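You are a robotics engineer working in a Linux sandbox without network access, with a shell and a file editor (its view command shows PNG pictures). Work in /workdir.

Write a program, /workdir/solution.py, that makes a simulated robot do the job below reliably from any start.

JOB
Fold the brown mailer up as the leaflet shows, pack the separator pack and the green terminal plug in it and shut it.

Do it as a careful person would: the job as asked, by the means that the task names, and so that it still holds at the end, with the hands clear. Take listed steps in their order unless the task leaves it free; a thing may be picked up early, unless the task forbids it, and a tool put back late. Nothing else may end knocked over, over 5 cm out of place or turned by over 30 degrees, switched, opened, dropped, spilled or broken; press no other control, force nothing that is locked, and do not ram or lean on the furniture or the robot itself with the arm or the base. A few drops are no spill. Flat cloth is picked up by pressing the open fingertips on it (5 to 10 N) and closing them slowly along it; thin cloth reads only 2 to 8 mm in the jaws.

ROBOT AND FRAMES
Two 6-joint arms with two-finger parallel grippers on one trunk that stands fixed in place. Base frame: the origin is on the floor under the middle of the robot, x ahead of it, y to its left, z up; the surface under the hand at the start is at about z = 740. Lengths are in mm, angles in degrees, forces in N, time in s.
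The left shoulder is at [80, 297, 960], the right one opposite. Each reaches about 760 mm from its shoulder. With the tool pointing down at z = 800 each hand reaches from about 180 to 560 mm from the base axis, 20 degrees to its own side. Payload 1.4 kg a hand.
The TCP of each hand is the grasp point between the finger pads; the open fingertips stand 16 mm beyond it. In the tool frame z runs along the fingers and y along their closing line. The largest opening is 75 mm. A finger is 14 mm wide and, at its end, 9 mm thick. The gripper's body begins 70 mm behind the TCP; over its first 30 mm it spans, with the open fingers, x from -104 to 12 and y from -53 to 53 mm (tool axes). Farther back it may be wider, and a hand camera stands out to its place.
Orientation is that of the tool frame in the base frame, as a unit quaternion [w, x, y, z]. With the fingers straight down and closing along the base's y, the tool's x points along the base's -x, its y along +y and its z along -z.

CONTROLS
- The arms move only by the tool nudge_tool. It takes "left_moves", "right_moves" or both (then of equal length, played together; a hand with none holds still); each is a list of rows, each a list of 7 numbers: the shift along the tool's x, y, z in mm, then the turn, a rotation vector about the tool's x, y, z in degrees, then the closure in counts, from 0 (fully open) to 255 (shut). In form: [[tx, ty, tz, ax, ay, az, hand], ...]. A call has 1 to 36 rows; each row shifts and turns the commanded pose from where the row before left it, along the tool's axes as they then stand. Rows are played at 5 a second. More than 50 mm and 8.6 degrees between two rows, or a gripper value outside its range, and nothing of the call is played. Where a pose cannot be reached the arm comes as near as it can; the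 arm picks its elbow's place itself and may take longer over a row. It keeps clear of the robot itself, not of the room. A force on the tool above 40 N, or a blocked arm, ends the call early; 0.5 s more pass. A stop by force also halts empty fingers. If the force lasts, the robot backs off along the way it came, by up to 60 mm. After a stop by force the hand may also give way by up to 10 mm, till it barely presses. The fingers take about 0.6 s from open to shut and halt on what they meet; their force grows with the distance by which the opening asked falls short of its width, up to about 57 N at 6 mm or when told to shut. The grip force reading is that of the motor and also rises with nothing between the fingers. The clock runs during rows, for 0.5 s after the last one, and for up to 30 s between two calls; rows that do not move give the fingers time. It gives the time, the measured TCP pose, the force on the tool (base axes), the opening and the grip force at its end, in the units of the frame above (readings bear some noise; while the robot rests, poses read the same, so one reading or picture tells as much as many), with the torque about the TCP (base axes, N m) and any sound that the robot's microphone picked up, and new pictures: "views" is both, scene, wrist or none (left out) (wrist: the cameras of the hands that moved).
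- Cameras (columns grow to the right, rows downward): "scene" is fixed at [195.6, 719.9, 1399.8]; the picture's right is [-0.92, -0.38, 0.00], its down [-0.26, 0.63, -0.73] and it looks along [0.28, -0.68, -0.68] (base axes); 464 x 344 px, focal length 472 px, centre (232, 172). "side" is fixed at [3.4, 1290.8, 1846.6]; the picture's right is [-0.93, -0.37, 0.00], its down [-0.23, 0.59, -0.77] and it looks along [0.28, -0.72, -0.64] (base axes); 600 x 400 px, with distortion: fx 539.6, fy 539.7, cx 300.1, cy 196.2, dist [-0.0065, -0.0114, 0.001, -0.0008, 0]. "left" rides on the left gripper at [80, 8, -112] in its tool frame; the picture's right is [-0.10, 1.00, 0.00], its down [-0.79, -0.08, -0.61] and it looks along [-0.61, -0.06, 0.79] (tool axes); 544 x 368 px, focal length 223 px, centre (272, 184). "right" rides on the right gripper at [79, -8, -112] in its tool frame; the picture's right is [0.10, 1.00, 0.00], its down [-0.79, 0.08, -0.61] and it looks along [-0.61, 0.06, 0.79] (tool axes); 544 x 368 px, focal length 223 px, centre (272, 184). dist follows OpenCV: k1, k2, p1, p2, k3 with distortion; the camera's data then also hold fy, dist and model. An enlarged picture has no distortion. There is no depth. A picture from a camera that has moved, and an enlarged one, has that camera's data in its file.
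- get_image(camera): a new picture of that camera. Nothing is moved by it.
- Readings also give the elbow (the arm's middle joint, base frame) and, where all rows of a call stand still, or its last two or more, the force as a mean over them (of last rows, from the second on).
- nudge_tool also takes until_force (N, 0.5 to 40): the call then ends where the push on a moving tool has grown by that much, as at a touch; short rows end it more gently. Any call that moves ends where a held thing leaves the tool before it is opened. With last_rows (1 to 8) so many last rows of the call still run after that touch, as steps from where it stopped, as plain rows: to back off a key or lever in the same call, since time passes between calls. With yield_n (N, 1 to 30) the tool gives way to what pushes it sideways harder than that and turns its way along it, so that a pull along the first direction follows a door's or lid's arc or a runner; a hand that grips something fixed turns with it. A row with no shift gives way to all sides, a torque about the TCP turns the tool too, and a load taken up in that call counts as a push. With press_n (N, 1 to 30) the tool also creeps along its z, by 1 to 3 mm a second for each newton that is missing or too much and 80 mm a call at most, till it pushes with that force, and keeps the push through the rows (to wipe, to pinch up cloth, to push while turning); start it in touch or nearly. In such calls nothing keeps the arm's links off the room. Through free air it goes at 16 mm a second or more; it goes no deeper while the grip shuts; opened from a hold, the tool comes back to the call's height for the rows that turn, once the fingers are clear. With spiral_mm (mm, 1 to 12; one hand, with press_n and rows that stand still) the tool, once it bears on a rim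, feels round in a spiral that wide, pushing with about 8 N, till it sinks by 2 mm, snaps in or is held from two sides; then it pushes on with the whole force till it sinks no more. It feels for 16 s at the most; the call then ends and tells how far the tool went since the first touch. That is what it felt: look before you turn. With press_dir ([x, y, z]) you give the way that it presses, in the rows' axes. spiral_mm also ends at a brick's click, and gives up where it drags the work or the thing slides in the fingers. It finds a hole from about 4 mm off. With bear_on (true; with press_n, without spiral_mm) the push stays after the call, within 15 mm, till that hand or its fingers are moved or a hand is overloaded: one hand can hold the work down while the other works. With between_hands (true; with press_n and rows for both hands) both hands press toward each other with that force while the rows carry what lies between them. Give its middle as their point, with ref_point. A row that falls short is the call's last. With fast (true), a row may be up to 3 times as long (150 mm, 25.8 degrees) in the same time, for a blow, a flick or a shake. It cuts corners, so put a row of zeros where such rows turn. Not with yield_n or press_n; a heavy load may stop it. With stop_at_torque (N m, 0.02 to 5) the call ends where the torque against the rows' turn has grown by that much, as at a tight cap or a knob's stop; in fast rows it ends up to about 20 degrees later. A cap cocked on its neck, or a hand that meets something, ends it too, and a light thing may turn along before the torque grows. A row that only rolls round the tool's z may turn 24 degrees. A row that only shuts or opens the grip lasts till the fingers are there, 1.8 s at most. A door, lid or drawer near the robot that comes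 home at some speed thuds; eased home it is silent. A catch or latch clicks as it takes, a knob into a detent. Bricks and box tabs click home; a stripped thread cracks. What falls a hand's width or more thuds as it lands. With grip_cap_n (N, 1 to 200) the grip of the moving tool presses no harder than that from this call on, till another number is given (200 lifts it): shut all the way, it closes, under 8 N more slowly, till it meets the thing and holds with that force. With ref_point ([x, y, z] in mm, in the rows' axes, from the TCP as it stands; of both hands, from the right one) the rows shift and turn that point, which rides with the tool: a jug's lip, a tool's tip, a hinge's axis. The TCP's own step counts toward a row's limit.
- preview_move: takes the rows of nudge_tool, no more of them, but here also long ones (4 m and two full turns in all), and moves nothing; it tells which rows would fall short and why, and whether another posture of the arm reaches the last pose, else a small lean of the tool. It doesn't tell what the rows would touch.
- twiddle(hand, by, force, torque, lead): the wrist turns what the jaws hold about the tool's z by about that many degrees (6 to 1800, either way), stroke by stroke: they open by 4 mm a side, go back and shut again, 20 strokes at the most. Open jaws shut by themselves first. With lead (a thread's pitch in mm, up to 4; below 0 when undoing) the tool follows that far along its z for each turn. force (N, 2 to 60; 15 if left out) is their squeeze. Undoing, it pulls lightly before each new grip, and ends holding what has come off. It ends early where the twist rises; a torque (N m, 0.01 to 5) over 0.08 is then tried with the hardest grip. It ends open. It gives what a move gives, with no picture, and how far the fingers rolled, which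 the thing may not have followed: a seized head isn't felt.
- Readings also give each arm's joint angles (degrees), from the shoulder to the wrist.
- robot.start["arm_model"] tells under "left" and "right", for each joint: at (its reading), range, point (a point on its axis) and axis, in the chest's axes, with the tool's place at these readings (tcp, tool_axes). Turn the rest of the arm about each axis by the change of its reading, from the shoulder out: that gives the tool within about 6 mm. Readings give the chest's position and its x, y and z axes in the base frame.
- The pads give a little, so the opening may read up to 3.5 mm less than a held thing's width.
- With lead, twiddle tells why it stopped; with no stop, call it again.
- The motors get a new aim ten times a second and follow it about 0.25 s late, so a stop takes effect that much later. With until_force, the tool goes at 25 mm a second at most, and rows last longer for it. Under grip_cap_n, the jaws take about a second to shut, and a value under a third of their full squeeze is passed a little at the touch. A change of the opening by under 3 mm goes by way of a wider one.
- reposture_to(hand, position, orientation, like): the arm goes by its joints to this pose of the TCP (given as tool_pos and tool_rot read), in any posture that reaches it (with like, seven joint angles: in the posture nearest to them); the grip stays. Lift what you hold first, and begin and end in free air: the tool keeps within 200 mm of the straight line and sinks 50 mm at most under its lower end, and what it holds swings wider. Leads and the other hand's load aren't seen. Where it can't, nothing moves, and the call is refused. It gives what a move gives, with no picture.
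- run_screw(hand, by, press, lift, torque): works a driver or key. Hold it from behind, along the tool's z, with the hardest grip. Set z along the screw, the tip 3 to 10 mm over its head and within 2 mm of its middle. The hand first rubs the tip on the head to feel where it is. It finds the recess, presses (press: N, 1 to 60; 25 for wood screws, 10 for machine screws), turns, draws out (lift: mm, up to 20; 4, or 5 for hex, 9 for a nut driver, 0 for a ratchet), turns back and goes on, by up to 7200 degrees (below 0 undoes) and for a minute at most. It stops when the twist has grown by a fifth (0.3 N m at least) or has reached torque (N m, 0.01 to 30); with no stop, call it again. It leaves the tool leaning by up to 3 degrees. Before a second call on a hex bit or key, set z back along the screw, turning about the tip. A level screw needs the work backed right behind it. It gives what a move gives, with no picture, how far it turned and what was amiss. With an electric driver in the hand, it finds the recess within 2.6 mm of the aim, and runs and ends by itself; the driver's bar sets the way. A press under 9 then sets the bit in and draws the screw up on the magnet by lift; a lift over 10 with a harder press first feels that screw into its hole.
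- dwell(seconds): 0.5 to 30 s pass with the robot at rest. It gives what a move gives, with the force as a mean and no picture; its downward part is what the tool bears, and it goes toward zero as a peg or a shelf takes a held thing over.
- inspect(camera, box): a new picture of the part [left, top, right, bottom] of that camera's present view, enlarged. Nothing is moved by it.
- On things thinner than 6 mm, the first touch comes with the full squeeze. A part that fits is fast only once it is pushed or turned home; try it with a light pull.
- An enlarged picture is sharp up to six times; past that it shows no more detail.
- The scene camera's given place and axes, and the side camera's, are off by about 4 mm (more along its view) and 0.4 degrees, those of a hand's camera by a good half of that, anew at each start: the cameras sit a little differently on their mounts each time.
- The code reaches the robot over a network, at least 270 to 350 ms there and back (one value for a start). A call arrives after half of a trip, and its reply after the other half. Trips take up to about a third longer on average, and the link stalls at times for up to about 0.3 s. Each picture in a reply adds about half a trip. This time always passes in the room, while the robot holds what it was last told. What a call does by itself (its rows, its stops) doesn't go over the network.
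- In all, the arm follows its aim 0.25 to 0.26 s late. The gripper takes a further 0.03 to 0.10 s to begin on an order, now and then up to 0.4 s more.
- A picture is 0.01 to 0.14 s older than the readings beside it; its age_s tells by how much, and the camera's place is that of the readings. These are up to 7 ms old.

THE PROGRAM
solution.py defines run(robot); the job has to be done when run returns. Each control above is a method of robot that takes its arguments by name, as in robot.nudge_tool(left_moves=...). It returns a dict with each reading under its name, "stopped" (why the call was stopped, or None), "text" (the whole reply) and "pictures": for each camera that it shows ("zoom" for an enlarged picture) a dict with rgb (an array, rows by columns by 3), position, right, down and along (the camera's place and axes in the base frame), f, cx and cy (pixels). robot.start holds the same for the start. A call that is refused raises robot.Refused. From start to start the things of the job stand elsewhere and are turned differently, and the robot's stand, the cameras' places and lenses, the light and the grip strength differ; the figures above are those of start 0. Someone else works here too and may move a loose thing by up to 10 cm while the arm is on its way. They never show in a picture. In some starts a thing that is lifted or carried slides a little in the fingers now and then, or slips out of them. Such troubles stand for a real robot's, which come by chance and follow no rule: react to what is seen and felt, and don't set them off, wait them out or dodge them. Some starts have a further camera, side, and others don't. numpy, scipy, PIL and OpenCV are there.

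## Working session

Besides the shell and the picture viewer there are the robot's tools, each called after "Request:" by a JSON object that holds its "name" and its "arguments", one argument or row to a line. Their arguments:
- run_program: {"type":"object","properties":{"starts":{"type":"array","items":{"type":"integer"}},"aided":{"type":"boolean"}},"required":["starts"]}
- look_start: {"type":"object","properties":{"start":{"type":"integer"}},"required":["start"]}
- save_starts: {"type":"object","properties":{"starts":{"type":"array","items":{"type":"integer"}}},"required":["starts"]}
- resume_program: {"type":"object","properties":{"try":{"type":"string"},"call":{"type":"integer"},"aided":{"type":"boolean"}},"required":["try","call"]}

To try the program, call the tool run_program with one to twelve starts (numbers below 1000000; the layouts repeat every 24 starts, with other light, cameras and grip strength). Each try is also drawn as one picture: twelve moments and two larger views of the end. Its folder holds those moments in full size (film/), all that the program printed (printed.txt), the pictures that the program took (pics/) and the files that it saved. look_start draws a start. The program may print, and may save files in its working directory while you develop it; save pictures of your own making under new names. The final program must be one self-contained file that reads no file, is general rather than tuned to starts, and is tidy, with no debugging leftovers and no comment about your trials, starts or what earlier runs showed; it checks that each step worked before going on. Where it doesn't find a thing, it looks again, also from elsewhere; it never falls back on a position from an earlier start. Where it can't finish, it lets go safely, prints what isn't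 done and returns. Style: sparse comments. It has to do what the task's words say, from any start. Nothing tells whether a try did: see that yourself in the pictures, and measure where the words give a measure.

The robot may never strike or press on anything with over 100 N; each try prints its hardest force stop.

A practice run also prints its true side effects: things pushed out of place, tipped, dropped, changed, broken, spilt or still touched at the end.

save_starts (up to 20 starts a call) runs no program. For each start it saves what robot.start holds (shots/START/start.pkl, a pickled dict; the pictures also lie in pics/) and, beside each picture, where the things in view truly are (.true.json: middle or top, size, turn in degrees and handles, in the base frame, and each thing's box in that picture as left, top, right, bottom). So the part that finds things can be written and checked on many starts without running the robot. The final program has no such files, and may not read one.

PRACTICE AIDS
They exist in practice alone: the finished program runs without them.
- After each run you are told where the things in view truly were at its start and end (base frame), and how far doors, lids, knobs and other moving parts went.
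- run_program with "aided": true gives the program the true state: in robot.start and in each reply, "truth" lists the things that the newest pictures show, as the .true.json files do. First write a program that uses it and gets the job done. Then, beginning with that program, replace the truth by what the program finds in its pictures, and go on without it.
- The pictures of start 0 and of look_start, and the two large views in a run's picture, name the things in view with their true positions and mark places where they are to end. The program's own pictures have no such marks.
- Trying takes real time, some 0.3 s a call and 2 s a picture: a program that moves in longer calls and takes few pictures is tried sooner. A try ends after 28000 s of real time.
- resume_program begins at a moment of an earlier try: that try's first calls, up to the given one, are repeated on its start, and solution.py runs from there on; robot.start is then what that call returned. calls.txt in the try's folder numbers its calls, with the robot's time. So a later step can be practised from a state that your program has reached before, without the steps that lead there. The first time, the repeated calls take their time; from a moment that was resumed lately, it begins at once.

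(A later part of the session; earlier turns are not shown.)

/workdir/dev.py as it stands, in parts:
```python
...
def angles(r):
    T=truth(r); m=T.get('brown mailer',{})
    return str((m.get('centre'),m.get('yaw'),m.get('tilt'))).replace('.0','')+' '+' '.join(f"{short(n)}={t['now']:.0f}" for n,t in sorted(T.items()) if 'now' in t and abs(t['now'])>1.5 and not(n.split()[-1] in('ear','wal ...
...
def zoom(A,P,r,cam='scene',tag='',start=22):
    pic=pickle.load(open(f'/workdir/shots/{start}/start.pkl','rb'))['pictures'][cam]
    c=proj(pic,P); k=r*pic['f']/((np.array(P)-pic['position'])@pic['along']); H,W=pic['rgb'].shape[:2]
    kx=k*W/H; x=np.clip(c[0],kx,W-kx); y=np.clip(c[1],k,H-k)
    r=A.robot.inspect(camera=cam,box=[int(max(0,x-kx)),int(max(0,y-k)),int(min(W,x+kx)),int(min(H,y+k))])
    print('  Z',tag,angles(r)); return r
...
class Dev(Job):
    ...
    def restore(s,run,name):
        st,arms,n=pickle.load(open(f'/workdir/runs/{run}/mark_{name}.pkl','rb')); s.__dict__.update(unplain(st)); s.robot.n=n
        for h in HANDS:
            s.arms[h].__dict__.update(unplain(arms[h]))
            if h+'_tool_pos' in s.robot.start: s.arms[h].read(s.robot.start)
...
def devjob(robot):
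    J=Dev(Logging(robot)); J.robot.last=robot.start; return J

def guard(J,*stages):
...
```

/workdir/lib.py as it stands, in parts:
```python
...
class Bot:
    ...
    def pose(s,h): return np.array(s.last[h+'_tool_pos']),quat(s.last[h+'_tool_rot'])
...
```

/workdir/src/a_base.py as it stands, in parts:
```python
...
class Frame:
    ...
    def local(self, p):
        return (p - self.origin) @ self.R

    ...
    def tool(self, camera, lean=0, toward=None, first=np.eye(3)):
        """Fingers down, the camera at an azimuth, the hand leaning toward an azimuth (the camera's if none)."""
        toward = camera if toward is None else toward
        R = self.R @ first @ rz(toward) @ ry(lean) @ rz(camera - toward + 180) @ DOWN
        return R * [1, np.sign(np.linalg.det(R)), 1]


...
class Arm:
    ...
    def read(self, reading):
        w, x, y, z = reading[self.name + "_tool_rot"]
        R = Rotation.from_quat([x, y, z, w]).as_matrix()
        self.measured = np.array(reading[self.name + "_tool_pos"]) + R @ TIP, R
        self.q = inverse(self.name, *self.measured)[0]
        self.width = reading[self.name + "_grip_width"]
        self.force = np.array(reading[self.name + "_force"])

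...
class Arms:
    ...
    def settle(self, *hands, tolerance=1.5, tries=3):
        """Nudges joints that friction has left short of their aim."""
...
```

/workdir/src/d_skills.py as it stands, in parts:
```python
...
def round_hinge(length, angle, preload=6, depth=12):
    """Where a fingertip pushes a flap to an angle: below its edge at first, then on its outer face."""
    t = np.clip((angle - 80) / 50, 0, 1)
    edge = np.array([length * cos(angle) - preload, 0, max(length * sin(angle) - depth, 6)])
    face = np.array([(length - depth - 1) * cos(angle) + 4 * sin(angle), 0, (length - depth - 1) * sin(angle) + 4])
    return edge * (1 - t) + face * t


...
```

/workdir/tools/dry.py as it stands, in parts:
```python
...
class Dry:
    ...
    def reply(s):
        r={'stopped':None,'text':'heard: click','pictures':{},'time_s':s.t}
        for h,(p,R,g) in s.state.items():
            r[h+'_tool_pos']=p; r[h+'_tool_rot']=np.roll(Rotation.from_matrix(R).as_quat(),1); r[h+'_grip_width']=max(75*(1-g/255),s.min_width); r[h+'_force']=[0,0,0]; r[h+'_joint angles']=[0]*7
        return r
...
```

```bash
cd /workdir
cat > exp_roll.py <<'E'
exec(open('/workdir/dev.py').read())
def prelude(robot,run,mark):
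    J=devjob(robot); J.restore(run,mark); return J
def info(J,hand,tag):
    A=J.arms; side=J.box.side(hand); p,R=A[hand].pose(); F=A[hand].force; T=np.array(A.reply[hand+'_wrist_torque'])
    z=R[:,2]@side.R; lean=np.degrees(np.arctan2(z[1],-z[2])); tilt=np.degrees(np.arctan2(z[0],-z[2]))
    arm=np.cross(F,T)/max(F@F,1)*1000
    print(tag,'tip',side.local(p),'palm',side.local(p+R@[12,0,-86]),'cam',side.local(p+R@[80,0,-128]),f'lean {lean:.1f} tilt {tilt:.1f} y',R[:,1]@side.R*57,'F',F@side.R,'arm',side.local(p-R@TIP+arm),'w',A[hand].width,angles(J.robot.last))
def approach(self,hand):
    arms, side = self.arms, self.box.side(hand)
    def finger(x, z, width, tilt, lean=45,v=None):
        return Aim(side(x, lean - 17 if v is None else v, z) + side.R @ ry(tilt)[:, 0] * width / 2, side.tool(270, lean, first=ry(tilt)), gap(width))
    def pushing(outer, inner, width, tilt, depth):
        x, _, z = round_hinge(58.2, outer + inner, 6, depth)
        return finger(HALF_WIDTH + 65 * cos(outer) + x, max(65 * sin(outer) + z, 7), width, tilt)
    arms.go(hand, finger(225, 80, 0, 35), swing=True)
    arms.go(hand, finger(225, 18, 0, 35), finger(225, 7, 0, 35), wait=1)
    arms.go(hand, *[pushing(*a) for a in ((0, 22, 0, 35, 20), (0, 40, 0, 35, 20), (10, 40, 0, 35, 20), (22, 40, 0, 35, 20), (35, 40, 0, 30, 20),
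                                           (50, 40, 0, 25, 20), (65, 42, 10, 25, 20), (80, 45, 35, 25, 20), (90, 50, 54, 25, 18))], step=10)
    arms.go(hand, pushing(90, 65, 54, 25, 16), pushing(90, 90, 52, 22, 14), finger(44, 48, 44, 14, 50), finger(47, 37, 41, 4, 55),
            finger(48, 33, 40, 0, 57), step=10, wait=1, slippery=True)
    arms.settle(hand, tries=2)
    arms.go(hand, finger(59.5, 30, 30, -4, 57), finger(72.5, 27, 20, -9, 57), finger(80, 24, 13, -9, 57), step=8, wait=3, slippery=True)
    info(self,hand,'narrow')
    return finger
def hands(J):
    for h in HANDS: J.arms[h].read(J.robot.start)
E
cat > solution.py <<'E'
exec(open('/workdir/exp_roll.py').read())
def test(J):
    hand='right'; arms=J.arms; finger=approach(J,hand)
    low, high = finger(81, 16, 13, -9, 57), finger(80, 24, 13, -9, 57)
    for attempt in range(2):
        pressed = low._replace(force=-(20 + attempt) * UP, at=low.R @ [10, 0, -88])
        arms.go(hand, low._replace(grip=SHUT), step=4, wait=4, slippery=True, grip_cap_n=6 + 2 * attempt); info(J,hand,'squeezed')
        arms.go(hand, pressed._replace(grip=SHUT),wait=2, slippery=True); info(J,hand,'pressed')
        arms.go(hand,*[pressed._replace(grip=gap(w)) for w in (12, 12, 14, 14)], wait=1, slippery=True); info(J,hand,'opened')
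        zoom(arms,J.box(60,-30,40),110,start=13)
        J.robot.get_image(camera='right')
        arms.go(hand, low, high, slippery=True, grip_cap_n=200); info(J,hand,'high')
def run(robot):
    J=prelude(robot,'074_start13','back'); guard(J,test)
E
ls shots; ls shots/13
```

```text
0
1
10
11
12
13
14
15
16
17
18
19
2
20
21
22
23
3
4
5
6
7
8
9
pics
start.pkl
```

Request:
{"name": "resume_program", "arguments": {
  "try": "074_start13",
  "call": 376,
  "aided": true
}}

```text
start 13: the program ran to its end; ended at 599 s after 33 calls; force stops 0; side effects: spares box front is still touched; spares box lid is still touched; spares box left back ear is still touched; spares box right roll is still touched; spares box right inner is still touched; picture: runs/075_start13/film.png
truly, at the start (base frame, mm): brown mailer middle [311.0, 144.0, 741.0], turned -92.0 degrees; separator pack middle [467.0, 443.0, 749.0], turned -107.0 degrees; brown mailer inside top [315.0, 144.0, 742.0], turned -92.0 degrees; green terminal plug middle [278.0, -158.0, 749.0], turned 115.0 degrees; brown mailer right wall top middle [306.0, -4.0, 741.0], turned to 0.0 degrees (shut 90.0, open 0.0); brown mailer right inner wall middle [305.0, -36.0, 741.0], turned to 0.0 degrees (shut 90.0, open 0.0); brown mailer right outer wall middle [307.0, 28.0, 741.0], turned to -0.0 degrees (shut 90.0, open 0.0); brown mailer right front ear middle [225.0, 40.0, 741.0], turned to -0.0 degrees (shut 90.0, open 0.0); brown mailer left inner wall middle [317.0, 324.0, 741.0], turned to 0.0 degrees (shut 90.0, open 0.0); brown mailer left wall top middle [316.0, 293.0, 741.0], turned to 0.0 degrees (shut 90.0, open 0.0); brown mailer right back ear middle [389.0, 35.0, 741.0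], turned to 0.0 degrees (shut 90.0, open 0.0); brown mailer left outer wall middle [315.0, 260.0, 741.0], turned to -0.0 degrees (shut 90.0, open 0.0); brown mailer left front ear middle [233.0, 254.0, 741.0], turned to -0.0 degrees (shut 90.0, open 0.0); brown mailer front wall middle [228.0, 147.0, 741.0], turned to 0.0 degrees (shut 90.0, open 0.0); brown mailer left back ear middle [396.0, 248.0, 741.0], turned to 0.0 degrees (shut 90.0, open 0.0); brown mailer back wall middle [394.0, 142.0, 741.0], turned to -0.0 degrees (shut 90.0, open 0.0)
truly, at the end (base frame, mm): brown mailer middle [436.0, 2.0, 742.0], turned -96.0 degrees; separator pack middle [467.0, 443.0, 749.0], turned -107.0 degrees; brown mailer inside top [440.0, 2.0, 743.0], turned -96.0 degrees; green terminal plug middle [383.0, -405.0, 749.0], turned -4.0 degrees; brown mailer left back ear middle [476.0, 81.0, 771.0], turned to 93.8 degrees (shut 90.0, open 0.0); brown mailer right outer wall middle [429.0, -83.0, 772.0], turned to 90.3 degrees (shut 90.0, open 0.0); brown mailer right inner wall middle [429.0, -79.0, 774.0], turned to 109.8 degrees (shut 90.0, open 0.0); brown mailer right back ear middle [460.0, -84.0, 771.0], turned to 89.8 degrees (shut 90.0, open 0.0); brown mailer right wall top middle [430.0, -81.0, 803.0], turned to 70.3 degrees (shut 90.0, open 0.0); brown mailer right front ear middle [395.0, -78.0, 774.0], turned to 89.9 degrees (shut 90.0, open 0.0); brown mailer left outer wall middle [448.0, 118.0, 742.0], turned to 0.1 degrees (shut 90.0, open 0.0); brown mailer left wall top middle [451.0, 150.0, 742.0], turned to 0.7 degrees (shut 90.0, open 0.0); brown mailer left front ear middle [390.0, 114.0, 772.0], turned to -1.1 degrees (shut 90.0, open 0.0); brown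 mailer back wall middle [492.0, -3.0, 771.0], turned to 87.2 degrees (shut 90.0, open 0.0); brown mailer left lid wing middle [509.0, 95.0, 854.0], turned to 0.3 degrees (shut 90.0, open 0.0); brown mailer left inner wall middle [454.0, 179.0, 754.0], turned to 21.5 degrees (shut 90.0, open 0.0)
truly, parts that move: brown mailer right wall top turns from 90 (shut) to 0 (open) degrees: 0 at the start, 0 to 79.7 on the way, 70.3 at the end; brown mailer right inner wall turns from 90 (shut) to 0 (open) degrees: 0 at the start, 0 to 131.1 on the way, 109.8 at the end; brown mailer right outer wall turns from 90 (shut) to 0 (open) degrees: -0 at the start, -0.6 to 90.5 on the way, 90.3 at the end; brown mailer right front ear turns from 90 (shut) to 0 (open) degrees: -0 at the start, -11.4 to 156.1 on the way, 89.9 at the end; brown mailer left inner wall turns from 90 (shut) to 0 (open) degrees: 0 at the start, -0.5 to 52 on the way, 21.5 at the end; brown mailer left wall top turns from 90 (shut) to 0 (open) degrees: 0 at the start, 0 to 10.2 on the way, 0.7 at the end; brown mailer right back ear turns from 90 (shut) to 0 (open) degrees: 0 at the start, 0 to 172 on the way, 89.8 at the end; brown mailer left outer wall turns from 90 (shut) to 0 (open) degrees: -0 at the start, -0.3 to 1 on the way, 0.1 at the end
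END
```

```bash
cd /workdir; cat runs/075_start13/log.txt | sed 's/  */ /g'; ls runs/075_start13/pics | tail; cat tools/mont.py
```

```text
 ITEM 377 separ [ 467. 443. 749. -107.] 0
 ITEM 377 green [ 383. -405. 749. -4.] 0
 STOP 388 stopped in row 5 (right hand): the held thing left the tool; the commanded pose is now the measured one
narrow tip [84.1 39.7 27.4] palm [ 78.8 -39.1 63.6] cam [ 84. -111.3 29.8] lean 57.4 tilt 8.3 y [-56.4 -0.1 -8.4] F [ 0.5 -1.7 4.4] arm [92.2 18.3 31.8] w 12.7 ([433, 0, 741], -96, 0) bw=85 lbe=94 riw=126 rwt=51
squeezed tip [84.8 39.9 26.4] palm [ 79.9 -38.9 62.5] cam [ 85.7 -111. 28.5] lean 57.5 tilt 7.9 y [-56.3 -0.5 -8.6] F [ 3. -5.8 12.2] arm [ 24. -23.1 26.2] w 9.8 ([433, 0, 741], -96, 0) bw=85 lbe=94 riw=126 rwt=54
pressed tip [84.8 37.5 21.8] palm [ 79.8 -41.4 57.7] cam [ 85.2 -113.4 23.5] lean 57.6 tilt 8.1 y [-56.4 -0.3 -8.5] F [ 4.6 -7. 24.5] arm [49.8 3.6 30.9] w 9.9 ([433, 0, 741], -96, 0) bw=85 lbe=94 riw=125 rwt=54
opened tip [85.5 32.8 9.8] palm [ 81.1 -45.1 48. ] cam [ 87.6 -118. 16. ] lean 56.0 tilt 7.3 y [-56.3 -1.1 -8.9] F [ 0.8 -2.4 19.6] arm [ 77.9 -40.9 11.8] w 13.8 ([433, 0, 741], -96, 0) bw=85 lbe=94 liw=22 riw=102 rwt=78
 Z ([433, 0, 741], -96, 0) bw=85 lbe=94 liw=22 riw=102 rwt=78
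high tip [82.6 35.7 17.3] palm [ 78.8 -42.2 55.5] cam [ 84.4 -115.1 23.3] lean 56.0 tilt 6.3 y [-56.5 -1. -7.7] F [-1.5 0.8 -4.4] arm [107.4 8.9 15.2] w 13.4 ([435, 3, 742], -96, 1) bw=86 lbe=94 liw=22 riw=111 rwt=69
squeezed tip [81.6 35. 16.4] palm [ 78.4 -43. 54.4] cam [ 84.6 -115.8 22.1] lean 56.1 tilt 5.5 y [-56.5 -1.4 -7.5] F [ 2.3 -4.2 5.8] arm [ 4.7 5.8 43.9] w 10.0 ([436, 3, 742], -96, 1) bw=86 lbe=94 liw=22 riw=114 rwt=66
pressed tip [82.2 32. 10.5] palm [ 79. -45.5 49.6] cam [ 85.6 -118.7 18.2] lean 55.4 tilt 5.5 y [-56.4 -1.7 -7.9] F [ 1.9 -2.2 19.5] arm [ 56.7 -11.6 18.6] w 10.0 ([436, 3, 741], -96, 0) bw=86 lbe=94 liw=22 riw=112 rwt=68
opened tip [82.5 31.2 8.4] palm [ 79.2 -46.2 47.7] cam [ 85.8 -119.5 16.5] lean 55.2 tilt 5.7 y [-56.4 -1.6 -8. ] F [ 0.1 -2.9 19.4] arm [ 68.6 -27.8 10.8] w 14.6 ([436, 3, 741], -96, 0) bw=86 lbe=94 liw=22 riw=105 rwt=73
 Z ([436, 3, 741], -96, 0) bw=86 lbe=94 liw=22 riw=105 rwt=73
high tip [82.5 34.6 16.8] palm [ 78.8 -43.1 55.4] cam [ 84.9 -116.2 23.5] lean 55.7 tilt 6.2 y [-56.4 -1.3 -8. ] F [-0.7 -1. -3.1] arm [139.2 4.2 17.5] w 12.6 ([436, 2, 742], -96, 1) bw=87 lbe=94 liw=22 riw=110 rwt=70
END call 409 t 598.8 ([436, 2, 742], -96, 1) bw=87 lbe=94 liw=22 riw=110 rwt=70
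421_right.json
421_right.png
442_zoom.json
442_zoom.png
443_right.json
443_right.png
453_zoom.json
453_zoom.png
454_right.json
454_right.png
import sys,glob,numpy as np,cv2
from PIL import Image
# mont.py out cols scale files...
out,cols,sc=sys.argv[1],int(sys.argv[2]),float(sys.argv[3]); fs=sys.argv[4:]
W,H=int(464*sc),int(344*sc); ims=[]
for f in fs:
    im=np.array(Image.open(f).convert('RGB').resize((W,H),Image.LANCZOS))
    cv2.putText(im,f.split('/')[-1][:-4],(4,14),0,0.5,(255,0,0),1); ims.append(im)
while len(ims)%cols: ims.append(ims[0]*0)
Image.fromarray(np.vstack([np.hstack(ims[i:i+cols]) for i in range(0,len(ims),cols)])).save(out)
```

```bash
cd /workdir; python3 tools/mont.py view/a.png 2 1.5 runs/075_start13/pics/44[23]*.png
```

```text
(no output)
```

View /workdir/view/a.png

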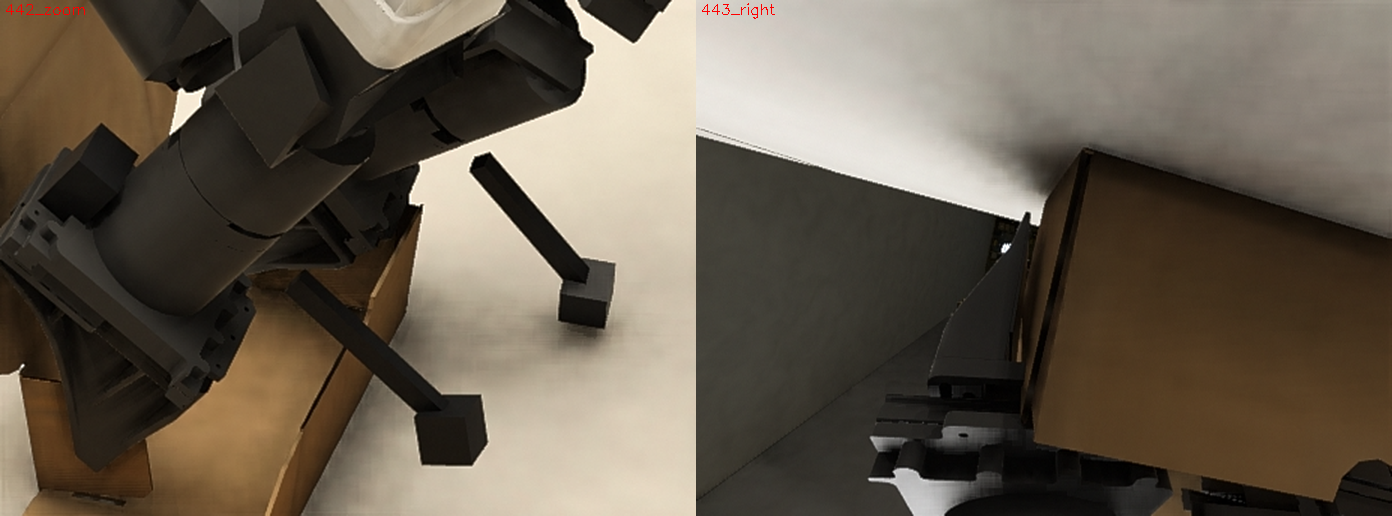

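```bash
cd /workdir; cat > solution.py <<'E'
exec(open('/workdir/exp_roll.py').read())
def test(J):
    hand='right'; arms=J.arms; finger=approach(J,hand)
    for attempt,v in enumerate((48,52,55)):
        low, high = finger(81, 18, 13, -9, 57,v), finger(80, 26, 13, -9, 57,v)
        arms.go(hand,high,step=4,wait=2,slippery=True); info(J,hand,'high')
        arms.heard=''
        pressed = low._replace(force=-(20 + attempt) * UP, at=low.R @ [10, 0, -98])
        arms.go(hand, low._replace(grip=SHUT), step=4, wait=4, slippery=True, grip_cap_n=6 + 2 * attempt); info(J,hand,'squeezed')
        arms.go(hand, pressed._replace(grip=SHUT),wait=2, slippery=True); info(J,hand,'pressed')
        arms.go(hand,*[pressed._replace(grip=gap(w)) for w in (12, 12, 14, 14)], wait=1, slippery=True); info(J,hand,'opened')
        J.robot.get_image(camera='right')
        arms.go(hand, low, high, slippery=True, grip_cap_n=200); info(J,hand,'high')
        if 'click' in arms.heard: break
def run(robot):
    J=prelude(robot,'074_start13','back'); guard(J,test)
E
```

```text
(no output)
```

Request:
{"name": "resume_program", "arguments": {
  "try": "074_start13",
  "call": 376,
  "aided": true
}}

```text
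start 13: the program ran to its end; ended at 603 s after 37 calls; force stops 0; side effects: spares box lid is still touched; spares box left back ear is still touched; spares box right inner is still touched; picture: runs/076_start13/film.png
truly, at the start (base frame, mm): brown mailer middle [311.0, 144.0, 741.0], turned -92.0 degrees; separator pack middle [467.0, 443.0, 749.0], turned -107.0 degrees; brown mailer inside top [315.0, 144.0, 742.0], turned -92.0 degrees; green terminal plug middle [278.0, -158.0, 749.0], turned 115.0 degrees; brown mailer right wall top middle [306.0, -4.0, 741.0], turned to 0.0 degrees (shut 90.0, open 0.0); brown mailer right inner wall middle [305.0, -36.0, 741.0], turned to 0.0 degrees (shut 90.0, open 0.0); brown mailer right outer wall middle [307.0, 28.0, 741.0], turned to -0.0 degrees (shut 90.0, open 0.0); brown mailer right front ear middle [225.0, 40.0, 741.0], turned to -0.0 degrees (shut 90.0, open 0.0); brown mailer left inner wall middle [317.0, 324.0, 741.0], turned to 0.0 degrees (shut 90.0, open 0.0); brown mailer left wall top middle [316.0, 293.0, 741.0], turned to 0.0 degrees (shut 90.0, open 0.0); brown mailer right back ear middle [389.0, 35.0, 741.0], turned to 0.0 degrees (shut 90.0, open 0.0); brown mailer left outer wall middle [315.0, 260.0, 741.0], turned to -0.0 degrees (shut 90.0, open 0.0); brown mailer left front ear middle [233.0, 254.0, 741.0], turned to -0.0 degrees (shut 90.0, open 0.0); brown mailer front wall middle [228.0, 147.0, 741.0], turned to 0.0 degrees (shut 90.0, open 0.0); brown mailer left back ear middle [396.0, 248.0, 741.0], turned to 0.0 degrees (shut 90.0, open 0.0); brown mailer back wall middle [394.0, 142.0, 741.0], turned to -0.0 degrees (shut 90.0, open 0.0)
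truly, at the end (base frame, mm): brown mailer middle [436.0, 2.0, 741.0], turned -96.0 degrees; separator pack middle [467.0, 443.0, 749.0], turned -107.0 degrees; brown mailer inside top [440.0, 2.0, 742.0], turned -96.0 degrees; green terminal plug middle [383.0, -405.0, 749.0], turned -4.0 degrees; brown mailer right back ear middle [460.0, -84.0, 771.0], turned to 89.4 degrees (shut 90.0, open 0.0); brown mailer left back ear middle [476.0, 80.0, 771.0], turned to 94.0 degrees (shut 90.0, open 0.0); brown mailer right outer wall middle [427.0, -83.0, 771.0], turned to 89.6 degrees (shut 90.0, open 0.0); brown mailer right inner wall middle [428.0, -79.0, 771.0], turned to 87.5 degrees (shut 90.0, open 0.0); brown mailer right wall top middle [427.0, -81.0, 801.0], turned to 93.0 degrees (shut 90.0, open 0.0); brown mailer left outer wall middle [447.0, 118.0, 741.0], turned to 0.1 degrees (shut 90.0, open 0.0); brown mailer right front ear middle [396.0, -78.0, 771.0], turned to 89.5 degrees (shut 90.0, open 0.0); brown mailer left wall top middle [450.0, 150.0, 741.0], turned to 0.7 degrees (shut 90.0, open 0.0); brown mailer left front ear middle [391.0, 114.0, 769.0], turned to -1.1 degrees (shut 90.0, open 0.0); brown mailer back wall middle [491.0, -3.0, 771.0], turned to 85.6 degrees (shut 90.0, open 0.0); brown mailer left lid wing middle [509.0, 95.0, 854.0], turned to 0.3 degrees (shut 90.0, open 0.0); brown mailer right lid wing middle [489.0, -103.0, 854.0], turned to 0.9 degrees (shut 90.0, open 0.0)
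truly, parts that move: brown mailer right wall top turns from 90 (shut) to 0 (open) degrees: 0 at the start, 0 to 93 on the way, 93 at the end; brown mailer right inner wall turns from 90 (shut) to 0 (open) degrees: 0 at the start, 0 to 131.5 on the way, 87.5 at the end; brown mailer right outer wall turns from 90 (shut) to 0 (open) degrees: -0 at the start, -0 to 90.5 on the way, 89.6 at the end; brown mailer right front ear turns from 90 (shut) to 0 (open) degrees: -0 at the start, -0 to 92.7 on the way, 89.5 at the end; brown mailer left inner wall turns from 90 (shut) to 0 (open) degrees: 0 at the start, 0 to 21.6 on the way, 21.6 at the end; brown mailer left wall top turns from 90 (shut) to 0 (open) degrees: 0 at the start, 0 to 0.8 on the way, 0.7 at the end; brown mailer right back ear turns from 90 (shut) to 0 (open) degrees: 0 at the start, 0 to 92.6 on the way, 89.4 at the end; brown mailer left outer wall turns from 90 (shut) to 0 (open) degrees: -0 at the start, -0 to 0.1 on the way, 0.1 at the end
END
```

```bash
cd /workdir; cat runs/076_start13/log.txt | sed 's/  */ /g'; python3 tools/mont.py view/a.png 2 1.5 $(ls runs/076_start13/pics/*right.png | tail -2)
```

```text
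 ITEM 377 separ [ 467. 443. 749. -107.] 0
 ITEM 377 green [ 383. -405. 749. -4.] 0
 STOP 388 stopped in row 6 (right hand): the held thing left the tool; the commanded pose is now the measured one
 STOP 389 stopped in row 4 (right hand): the held thing left the tool; the commanded pose is now the measured one
narrow tip [82. 40.7 28.7] palm [ 77.3 -38.3 64.6] cam [ 82.5 -110.2 30.2] lean 57.7 tilt 7.6 y [-56.4 -0.3 -8. ] F [-1.8 -1.5 4. ] arm [86.1 16.6 35.6] w 12.7 ([433, 2, 741], -96, 0) bw=85 lbe=94 riw=127 rwt=49
high tip [82.8 45.7 27.2] palm [ 78.1 -33.1 63.5] cam [ 83.6 -105.2 29.5] lean 57.4 tilt 7.7 y [-56.4 -0.4 -8.3] F [ 3.4 -6.6 3.7] arm [74.3 36.6 50.3] w 12.8 ([435, 1, 741], -95, 0) bw=85 riw=126 rwt=51
squeezed tip [83. 47.1 25.7] palm [ 78.6 -31.7 62. ] cam [ 84.4 -103.8 28.1] lean 57.4 tilt 7.3 y [-56.4 -0.7 -8.3] F [ 4.3 -6.6 9.5] arm [52. 11.6 32.4] w 10.8 ([436, 1, 741], -95, 0) bw=85 riw=125 rwt=55
pressed tip [84.1 45.1 14.3] palm [ 79.7 -33.4 51.2] cam [ 85.5 -105.8 17.9] lean 56.9 tilt 7.3 y [-56.4 -0.7 -8.3] F [ 0.6 0.1 14.9] arm [75.3 -9.7 23.7] w 12.7 ([436, 1, 741], -95, 0) bw=85 riw=123 rwt=56
opened tip [80.7 44.6 12.2] palm [ 77.4 -33.5 49.9] cam [ 83.5 -106.2 17.3] lean 56.3 tilt 5.7 y [-56.5 -1.3 -7.6] F [ 0.2 0.8 15.3] arm [ 53.4 -23.4 24.4] w 17.8 ([436, 1, 741], -95, 0) bw=85 riw=97 rwt=76
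 STOP 401 stopped in row 3 (right hand): the held thing left the tool; the commanded pose is now the measured one
high tip [81.1 45.8 18. ] palm [ 78. -32.1 56.1] cam [ 84.3 -105. 23.9] lean 56.0 tilt 5.5 y [-56.5 -1.5 -7.7] F [ 0.4 0.7 -4.3] arm [108.1 29.6 29.3] w 13.4 ([436, 3, 741], -96, 0) bw=86 lbe=94 riw=111 rwt=70
high tip [82. 46.6 17.9] palm [ 78.9 -31.3 56.2] cam [ 85.8 -104.2 24.2] lean 55.9 tilt 5.7 y [-56.4 -1.8 -8.2] F [ 1.1 -2.8 -0.1] arm [88.4 34.7 68. ] w 13.1 ([436, 3, 741], -96, 0) bw=86 lbe=94 riw=112 rwt=68
squeezed tip [81.9 46.6 16.8] palm [ 78.8 -31.2 55.2] cam [ 86. -104.2 23.4] lean 55.8 tilt 5.7 y [-56.3 -1.9 -8.4] F [ 1.9 -6.4 9.3] arm [25. -1.7 12.9] w 10.5 ([436, 2, 741], -96, 0) bw=86 lbe=94 riw=112 rwt=68
pressed tip [82.6 44.4 11.3] palm [ 79.6 -33.2 50.2] cam [ 87. -106.3 18.7] lean 55.6 tilt 5.6 y [-56.3 -2. -8.5] F [ 1. -2.7 20.2] arm [58.2 -7.3 16.3] w 10.7 ([436, 2, 741], -96, 0) bw=86 lbe=94 riw=107 rwt=73
 SOUND 410 heard: click, click
opened tip [84. 44.5 9.5] palm [ 80.3 -33. 48.4] cam [ 87.4 -106.2 17. ] lean 55.5 tilt 6.3 y [-56.3 -1.7 -8.7] F [-0.1 -1.1 18.7] arm [ 79.3 -38.3 14.4] w 13.8 ([436, 2, 741], -96, 0) bw=86 lbe=94
high tip [82.6 47.3 16.9] palm [ 79.1 -30.6 55. ] cam [ 86.2 -103.5 23. ] lean 56.0 tilt 6.1 y [-56.3 -1.7 -8.6] F [-0.3 -0.6 -5.2] arm [88.7 17.4 27.4] w 13.9 ([436, 2, 741], -96, 0) bw=86 lbe=94
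END call 413 t 602.6 ([436, 2, 741], -96, 0) bw=86 lbe=94
```

```bash
cd /workdir; cat > solution.py <<'E'
exec(open('/workdir/exp_roll.py').read())
def test(J):
    hand='right'; arms=J.arms; side=J.box.side(hand)
    for lean,z,at in ((63,26,[80,0,-128]),(45,2,[0,0,0]),(56,3,[-4,0,-86])):
        R=side.tool(270,lean,first=ry(-7))
        arms.go(hand,Aim(side(235,-20,z+30),R,gap(13),NONE),swing=True,wait=1); arms.settle(hand)
        for f in (8,20):
            arms.go(hand,Aim(side(235,-20,z),R,gap(13),-f*UP,R@at),step=6,wait=4); info(J,hand,f'table {lean} {f}')
        arms.go(hand,Aim(side(235,-20,z+50),R,gap(13),NONE))
    finger=approach(J,hand)
    arms.heard=''
    for lean,z in ((61,22),(51,8),(54,10),(57,14)):
        low, high = finger(81, z, 13, -9, lean,45), finger(80, 27, 13, -9, lean,45)
        arms.go(hand,high,step=4,wait=2,slippery=True)
        for f in (8,14,20,25):
            arms.go(hand,low._replace(force=-f * UP, at=low.R @ [0, 0, -88]),step=4,wait=4,slippery=True); info(J,hand,f'{lean} {f}')
            if 'click' in arms.heard: return
        arms.go(hand, low._replace(force=NONE), high, slippery=True)
def run(robot):
    J=prelude(robot,'074_start13','back'); guard(J,test)
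E
```

```text
(no output)
```

Request:
{"name": "resume_program", "arguments": {
  "try": "074_start13",
  "call": 376,
  "aided": true
}}

```text
start 13: the program ran to its end; ended at 575 s after 16 calls; force stops 1, the hardest at 40 N; side effects: spares box left back ear is still touched; picture: runs/077_start13/film.png
truly, at the start (base frame, mm): brown mailer middle [311.0, 144.0, 741.0], turned -92.0 degrees; separator pack middle [467.0, 443.0, 749.0], turned -107.0 degrees; brown mailer inside top [315.0, 144.0, 742.0], turned -92.0 degrees; green terminal plug middle [278.0, -158.0, 749.0], turned 115.0 degrees; brown mailer right wall top middle [306.0, -4.0, 741.0], turned to 0.0 degrees (shut 90.0, open 0.0); brown mailer right inner wall middle [305.0, -36.0, 741.0], turned to 0.0 degrees (shut 90.0, open 0.0); brown mailer right outer wall middle [307.0, 28.0, 741.0], turned to -0.0 degrees (shut 90.0, open 0.0); brown mailer right front ear middle [225.0, 40.0, 741.0], turned to -0.0 degrees (shut 90.0, open 0.0); brown mailer left inner wall middle [317.0, 324.0, 741.0], turned to 0.0 degrees (shut 90.0, open 0.0); brown mailer left wall top middle [316.0, 293.0, 741.0], turned to 0.0 degrees (shut 90.0, open 0.0); brown mailer right back ear middle [389.0, 35.0, 741.0], turned to 0.0 degrees (shut 90.0, open 0.0); brown mailer left outer wall middle [315.0, 260.0, 741.0], turned to -0.0 degrees (shut 90.0, open 0.0); brown mailer left front ear middle [233.0, 254.0, 741.0], turned to -0.0 degrees (shut 90.0, open 0.0); brown mailer front wall middle [228.0, 147.0, 741.0], turned to 0.0 degrees (shut 90.0, open 0.0); brown mailer left back ear middle [396.0, 248.0, 741.0], turned to 0.0 degrees (shut 90.0, open 0.0); brown mailer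 back wall middle [394.0, 142.0, 741.0], turned to -0.0 degrees (shut 90.0, open 0.0)
truly, at the end (base frame, mm): brown mailer middle [429.0, -5.0, 741.0], turned -96.0 degrees; separator pack middle [467.0, 443.0, 749.0], turned -107.0 degrees; brown mailer inside top [433.0, -5.0, 742.0], turned -96.0 degrees; green terminal plug middle [383.0, -405.0, 749.0], turned -4.0 degrees; brown mailer left back ear middle [471.0, 73.0, 771.0], turned to 93.1 degrees (shut 90.0, open 0.0); brown mailer left outer wall middle [442.0, 111.0, 741.0], turned to 0.1 degrees (shut 90.0, open 0.0); brown mailer left wall top middle [445.0, 143.0, 741.0], turned to 0.7 degrees (shut 90.0, open 0.0); brown mailer right inner wall middle [410.0, -182.0, 751.0], turned to 17.2 degrees (shut 90.0, open 0.0); brown mailer left front ear middle [386.0, 108.0, 769.0], turned to -1.1 degrees (shut 90.0, open 0.0); brown mailer back wall middle [485.0, -11.0, 771.0], turned to 84.6 degrees (shut 90.0, open 0.0); brown mailer left lid wing middle [505.0, 87.0, 854.0], turned to 0.4 degrees (shut 90.0, open 0.0); brown mailer left inner wall middle [449.0, 172.0, 752.0], turned to 21.6 degrees (shut 90.0, open 0.0); brown mailer right wall top middle [413.0, -152.0, 741.0], turned to 0.8 degrees (shut 90.0, open 0.0); brown mailer front wall middle [375.0, 1.0, 771.0], turned to 87.5 degrees (shut 90.0, open 0.0); brown mailer lid middle [494.0, -12.0, 853.0], turned to -1.6 degrees (shut 90.0, open 0.0); brown mailer right outer wall middle [416.0, -120.0, 741.0], turned to 0.3 degrees (shut 90.0, open 0.0)
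truly, parts that move: brown mailer right wall top turns from 90 (shut) to 0 (open) degrees: 0 at the start, 0 to 0.8 on the way, 0.8 at the end; brown mailer right inner wall turns from 90 (shut) to 0 (open) degrees: 0 at the start, 0 to 17.3 on the way, 17.2 at the end; brown mailer right outer wall turns from 90 (shut) to 0 (open) degrees: -0 at the start, -0 to 0.3 on the way, 0.3 at the end; brown mailer right front ear turns from 90 (shut) to 0 (open) degrees: -0 at the start, -0 to -0 on the way, -0 at the end; brown mailer left inner wall turns from 90 (shut) to 0 (open) degrees: 0 at the start, 0 to 21.6 on the way, 21.6 at the end; brown mailer left wall top turns from 90 (shut) to 0 (open) degrees: 0 at the start, 0 to 0.8 on the way, 0.7 at the end; brown mailer right back ear turns from 90 (shut) to 0 (open) degrees: 0 at the start, 0 to 0 on the way, 0 at the end; brown mailer left outer wall turns from 90 (shut) to 0 (open) degrees: -0 at the start, -0 to 0.1 on the way, 0.1 at the end
TROUBLE stopped in row 5 (right hand): the force on the tool
```

```bash
cd /workdir; cat runs/077_start13/log.txt | sed 's/  */ /g; s/ y \[[^]]*\]//'
```

```text
 ITEM 377 separ [ 467. 443. 749. -107.] 0
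 ITEM 377 green [ 383. -405. 749. -4.] 0
table 63 8 tip [242.9 -34.4 14.4] palm [ 238.4 -114.5 47.6] cam [ 245.3 -185.2 11.1] lean 59.6 tilt 8.1 F [-1.4 -2.6 21.7] arm [ 250.2 -206.9 4. ] w 13.0 ([429, -5, 741], -96, 0) bw=84 fw=88 liw=22 l=-2 riw=17
table 63 20 tip [242.1 -35.1 13.8] palm [ 238. -115.2 47.2] cam [ 245.2 -186. 10.9] lean 59.5 tilt 7.7 F [ 1.2 -1. 27.9] arm [ 243.5 -215.2 15.7] w 13.0 ([429, -5, 741], -96, 0) bw=85 fw=88 liw=22 l=-2 riw=17
 STOP 392 stopped in row 5 (right hand): the force on the tool passed its limit at 40 N (the readings are from after the stop); th
TROUBLE stopped in row 5 (right hand): the force on the tool passed its limit at 40 N (the readings are from after the stop); the commanded pose is now the measured one ['test:8'] call 392 t 574.8 ([429, -5, 741], -96, 0) bw=85 fw=88 liw=22 l=-2 riw=17
```

```bash
cd /workdir; cat > solution.py <<'E'
exec(open('/workdir/exp_roll.py').read())
def test(J):
    hand='right'; arms=J.arms; side=J.box.side(hand)
    R=side.tool(270,45,first=ry(-7))
    arms.go(hand,Aim(side(235,-20,32),R,gap(13),NONE),swing=True,wait=1); arms.settle(hand)
    arms.go(hand,Aim(side(235,-20,5),R,gap(13),-8*UP),step=6,wait=4); info(J,hand,f'table')
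    arms.go(hand,Aim(side(235,-20,60),R,gap(13),NONE))
    finger=approach(J,hand)
    arms.heard=''
    for lean,z in ((60,14),(57,11)):
        low, high = finger(81, z, 13, -9, lean,45), finger(80, 27, 13, -9, lean,45)
        arms.go(hand,high,step=4,wait=2,slippery=True)
        for f in (4,10,15,20,25):
            arms.go(hand,low._replace(force=-f * UP, at=low.R @ [0, 0, -88]),step=4,wait=4,slippery=True); info(J,hand,f'{lean} {f}')
            if 'click' in arms.heard: return
        arms.go(hand, low._replace(force=NONE), high, slippery=True)
def run(robot):
    J=prelude(robot,'074_start13','back'); guard(J,test)
E
```

```text
(no output)
```

Request:
{"name": "resume_program", "arguments": {
  "try": "074_start13",
  "call": 376,
  "aided": true
}}

```text
start 13: the program ran to its end; ended at 614 s after 45 calls; force stops 0; side effects: spares box lid is still touched; spares box left back ear is still touched; spares box right side is still touched; spares box right roll is still touched; spares box right inner is still touched; picture: runs/078_start13/film.png
truly, at the start (base frame, mm): brown mailer middle [311.0, 144.0, 741.0], turned -92.0 degrees; separator pack middle [467.0, 443.0, 749.0], turned -107.0 degrees; brown mailer inside top [315.0, 144.0, 742.0], turned -92.0 degrees; green terminal plug middle [278.0, -158.0, 749.0], turned 115.0 degrees; brown mailer right wall top middle [306.0, -4.0, 741.0], turned to 0.0 degrees (shut 90.0, open 0.0); brown mailer right inner wall middle [305.0, -36.0, 741.0], turned to 0.0 degrees (shut 90.0, open 0.0); brown mailer right outer wall middle [307.0, 28.0, 741.0], turned to -0.0 degrees (shut 90.0, open 0.0); brown mailer right front ear middle [225.0, 40.0, 741.0], turned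 to -0.0 degrees (shut 90.0, open 0.0); brown mailer left inner wall middle [317.0, 324.0, 741.0], turned to 0.0 degrees (shut 90.0, open 0.0); brown mailer left wall top middle [316.0, 293.0, 741.0], turned to 0.0 degrees (shut 90.0, open 0.0); brown mailer right back ear middle [389.0, 35.0, 741.0], turned to 0.0 degrees (shut 90.0, open 0.0); brown mailer left outer wall middle [315.0, 260.0, 741.0], turned to -0.0 degrees (shut 90.0, open 0.0); brown mailer left front ear middle [233.0, 254.0, 741.0], turned to -0.0 degrees (shut 90.0, open 0.0); brown mailer front wall middle [228.0, 147.0, 741.0], turned to 0.0 degrees (shut 90.0, open 0.0); brown mailer left back ear middle [396.0, 248.0, 741.0], turned to 0.0 degrees (shut 90.0, open 0.0); brown mailer back wall middle [394.0, 142.0, 741.0], turned to -0.0 degrees (shut 90.0, open 0.0)
truly, at the end (base frame, mm): brown mailer middle [433.0, 0.0, 741.0], turned -96.0 degrees; separator pack middle [467.0, 443.0, 749.0], turned -107.0 degrees; brown mailer inside top [437.0, 0.0, 742.0], turned -96.0 degrees; green terminal plug middle [383.0, -405.0, 749.0], turned -4.0 degrees; brown mailer left back ear middle [474.0, 79.0, 771.0], turned to 93.6 degrees (shut 90.0, open 0.0); brown mailer right back ear middle [457.0, -86.0, 771.0], turned to 89.6 degrees (shut 90.0, open 0.0); brown mailer right outer wall middle [425.0, -85.0, 771.0], turned to 90.1 degrees (shut 90.0, open 0.0); brown mailer right inner wall middle [425.0, -80.0, 772.0], turned to 92.9 degrees (shut 90.0, open 0.0); brown mailer right wall top middle [425.0, -82.0, 801.0], turned to 87.5 degrees (shut 90.0, open 0.0); brown mailer left outer wall middle [445.0, 116.0, 741.0], turned to 0.1 degrees (shut 90.0, open 0.0); brown mailer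 right front ear middle [392.0, -79.0, 772.0], turned to 89.6 degrees (shut 90.0, open 0.0); brown mailer left wall top middle [448.0, 148.0, 741.0], turned to 0.7 degrees (shut 90.0, open 0.0); brown mailer left front ear middle [387.0, 112.0, 769.0], turned to -1.0 degrees (shut 90.0, open 0.0); brown mailer back wall middle [489.0, -5.0, 771.0], turned to 85.2 degrees (shut 90.0, open 0.0); brown mailer left lid wing middle [508.0, 93.0, 854.0], turned to 0.3 degrees (shut 90.0, open 0.0); brown mailer right lid wing middle [487.0, -106.0, 854.0], turned to 0.9 degrees (shut 90.0, open 0.0)
truly, parts that move: brown mailer right wall top turns from 90 (shut) to 0 (open) degrees: 0 at the start, 0 to 87.5 on the way, 87.5 at the end; brown mailer right inner wall turns from 90 (shut) to 0 (open) degrees: 0 at the start, 0 to 132.3 on the way, 92.9 at the end; brown mailer right outer wall turns from 90 (shut) to 0 (open) degrees: -0 at the start, -0 to 90.5 on the way, 90.1 at the end; brown mailer right front ear turns from 90 (shut) to 0 (open) degrees: -0 at the start, -0 to 92 on the way, 89.6 at the end; brown mailer left inner wall turns from 90 (shut) to 0 (open) degrees: 0 at the start, 0 to 21.6 on the way, 21.6 at the end; brown mailer left wall top turns from 90 (shut) to 0 (open) degrees: 0 at the start, 0 to 0.8 on the way, 0.7 at the end; brown mailer right back ear turns from 90 (shut) to 0 (open) degrees: 0 at the start, 0 to 91 on the way, 89.6 at the end; brown mailer left outer wall turns from 90 (shut) to 0 (open) degrees: -0 at the start, -0 to 0.1 on the way, 0.1 at the end
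END
```

```bash
cd /workdir; cat runs/078_start13/log.txt | sed 's/  */ /g; s/ y \[[^]]*\]//'
```

```text
 ITEM 377 separ [ 467. 443. 749. -107.] 0
 ITEM 377 green [ 383. -405. 749. -4.] 0
table tip [242.1 -37.8 3.1] palm [ 233.7 -104.3 58.3] cam [ 236.9 -183. 44.2] lean 42.4 tilt 8.8 F [ 0.8 -13.6 30.3] arm [233.1 -52.1 13.5] w 12.4 ([429, -5, 741], -96, 0) bw=85 fw=88 liw=22 l=-2 riw=17
 STOP 397 stopped in row 5 (right hand): the held thing left the tool; the commanded pose is now the measured one
narrow tip [82.8 39. 25.1] palm [ 78.1 -39.5 61.9] cam [ 83.2 -111.9 28.3] lean 57.0 tilt 7.5 F [-2.7 0.8 1.2] arm [72.5 5.6 26.9] w 12.8 ([433, 1, 741], -96, 0) bw=85 lbe=94 riw=126 rwt=51
60 4 tip [82.7 42.2 20.8] palm [ 79.3 -37.9 54.2] cam [ 85.6 -108.7 17.7] lean 59.4 tilt 6.6 F [ 0.8 -3.3 8.8] arm [ 78. -25.3 8.8] w 12.8 ([433, 1, 741], -96, 0) bw=85 lbe=94 riw=125 rwt=52
60 10 tip [82.7 41.8 19.6] palm [ 79.3 -38.2 53.2] cam [ 85.8 -109.1 16.8] lean 59.4 tilt 6.5 F [ 0.3 -1.8 11.8] arm [ 84.4 -34.7 18.2] w 12.9 ([433, 1, 741], -96, 0) bw=85 lbe=94 riw=121 rwt=57
60 15 tip [82.6 41.2 17.7] palm [ 79.2 -38.8 51.4] cam [ 85.7 -109.7 15.1] lean 59.3 tilt 6.5 F [-1.7 -0.8 14.8] arm [ 85. -37.8 22.6] w 13.7 ([433, 1, 741], -96, 0) bw=85 lbe=94 riw=112 rwt=66
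60 20 tip [83.7 39.7 14.8] palm [ 80.1 -40.1 48.9] cam [ 86.7 -111.2 13. ] lean 59.0 tilt 6.7 F [-0.5 -0.2 20.4] arm [ 81.4 -42.9 22.2] w 13.7 ([433, 1, 741], -96, 0) bw=85 lbe=94 riw=104 rwt=74
60 25 tip [85.5 37.7 11.9] palm [ 81.9 -41.8 46.6] cam [ 89. -113.2 11.4] lean 58.5 tilt 6.8 F [-0.8 -1.1 24.3] arm [ 80.5 -43.4 17.1] w 13.7 ([433, 1, 741], -96, 0) bw=85 lbe=94 riw=105 rwt=74
 STOP 412 stopped in row 8 (right hand): the held thing left the tool; the commanded pose is now the measured one
57 4 tip [84.2 42.5 15.9] palm [ 79.5 -36.1 52.5] cam [ 85.4 -108.4 19. ] lean 57.1 tilt 7.8 F [ 0.2 -3.9 10.3] arm [82.9 -9.3 10.1] w 13.2 ([433, 0, 741], -96, 0) bw=85 lbe=94 riw=107 rwt=72
57 10 tip [84.7 41.9 14.3] palm [ 79.8 -36.6 51.1] cam [ 85.7 -109. 17.7] lean 57.0 tilt 7.9 F [-0.2 -2.5 13.1] arm [ 86.7 -24.6 12.8] w 13.2 ([433, 0, 741], -96, 0) bw=85 lbe=94 riw=102 rwt=78
 SOUND 421 heard: click, click
57 15 tip [84.6 41.2 12. ] palm [ 79.7 -37.1 49.1] cam [ 85.8 -109.7 16. ] lean 56.8 tilt 7.8 F [ 1.2 -2.4 17.3] arm [ 82. -26.4 13.2] w 13.3 ([433, 0, 741], -96, 0) bw=85 lbe=94
END call 421 t 614.1 ([433, 0, 741], -96, 0) bw=85 lbe=94
```

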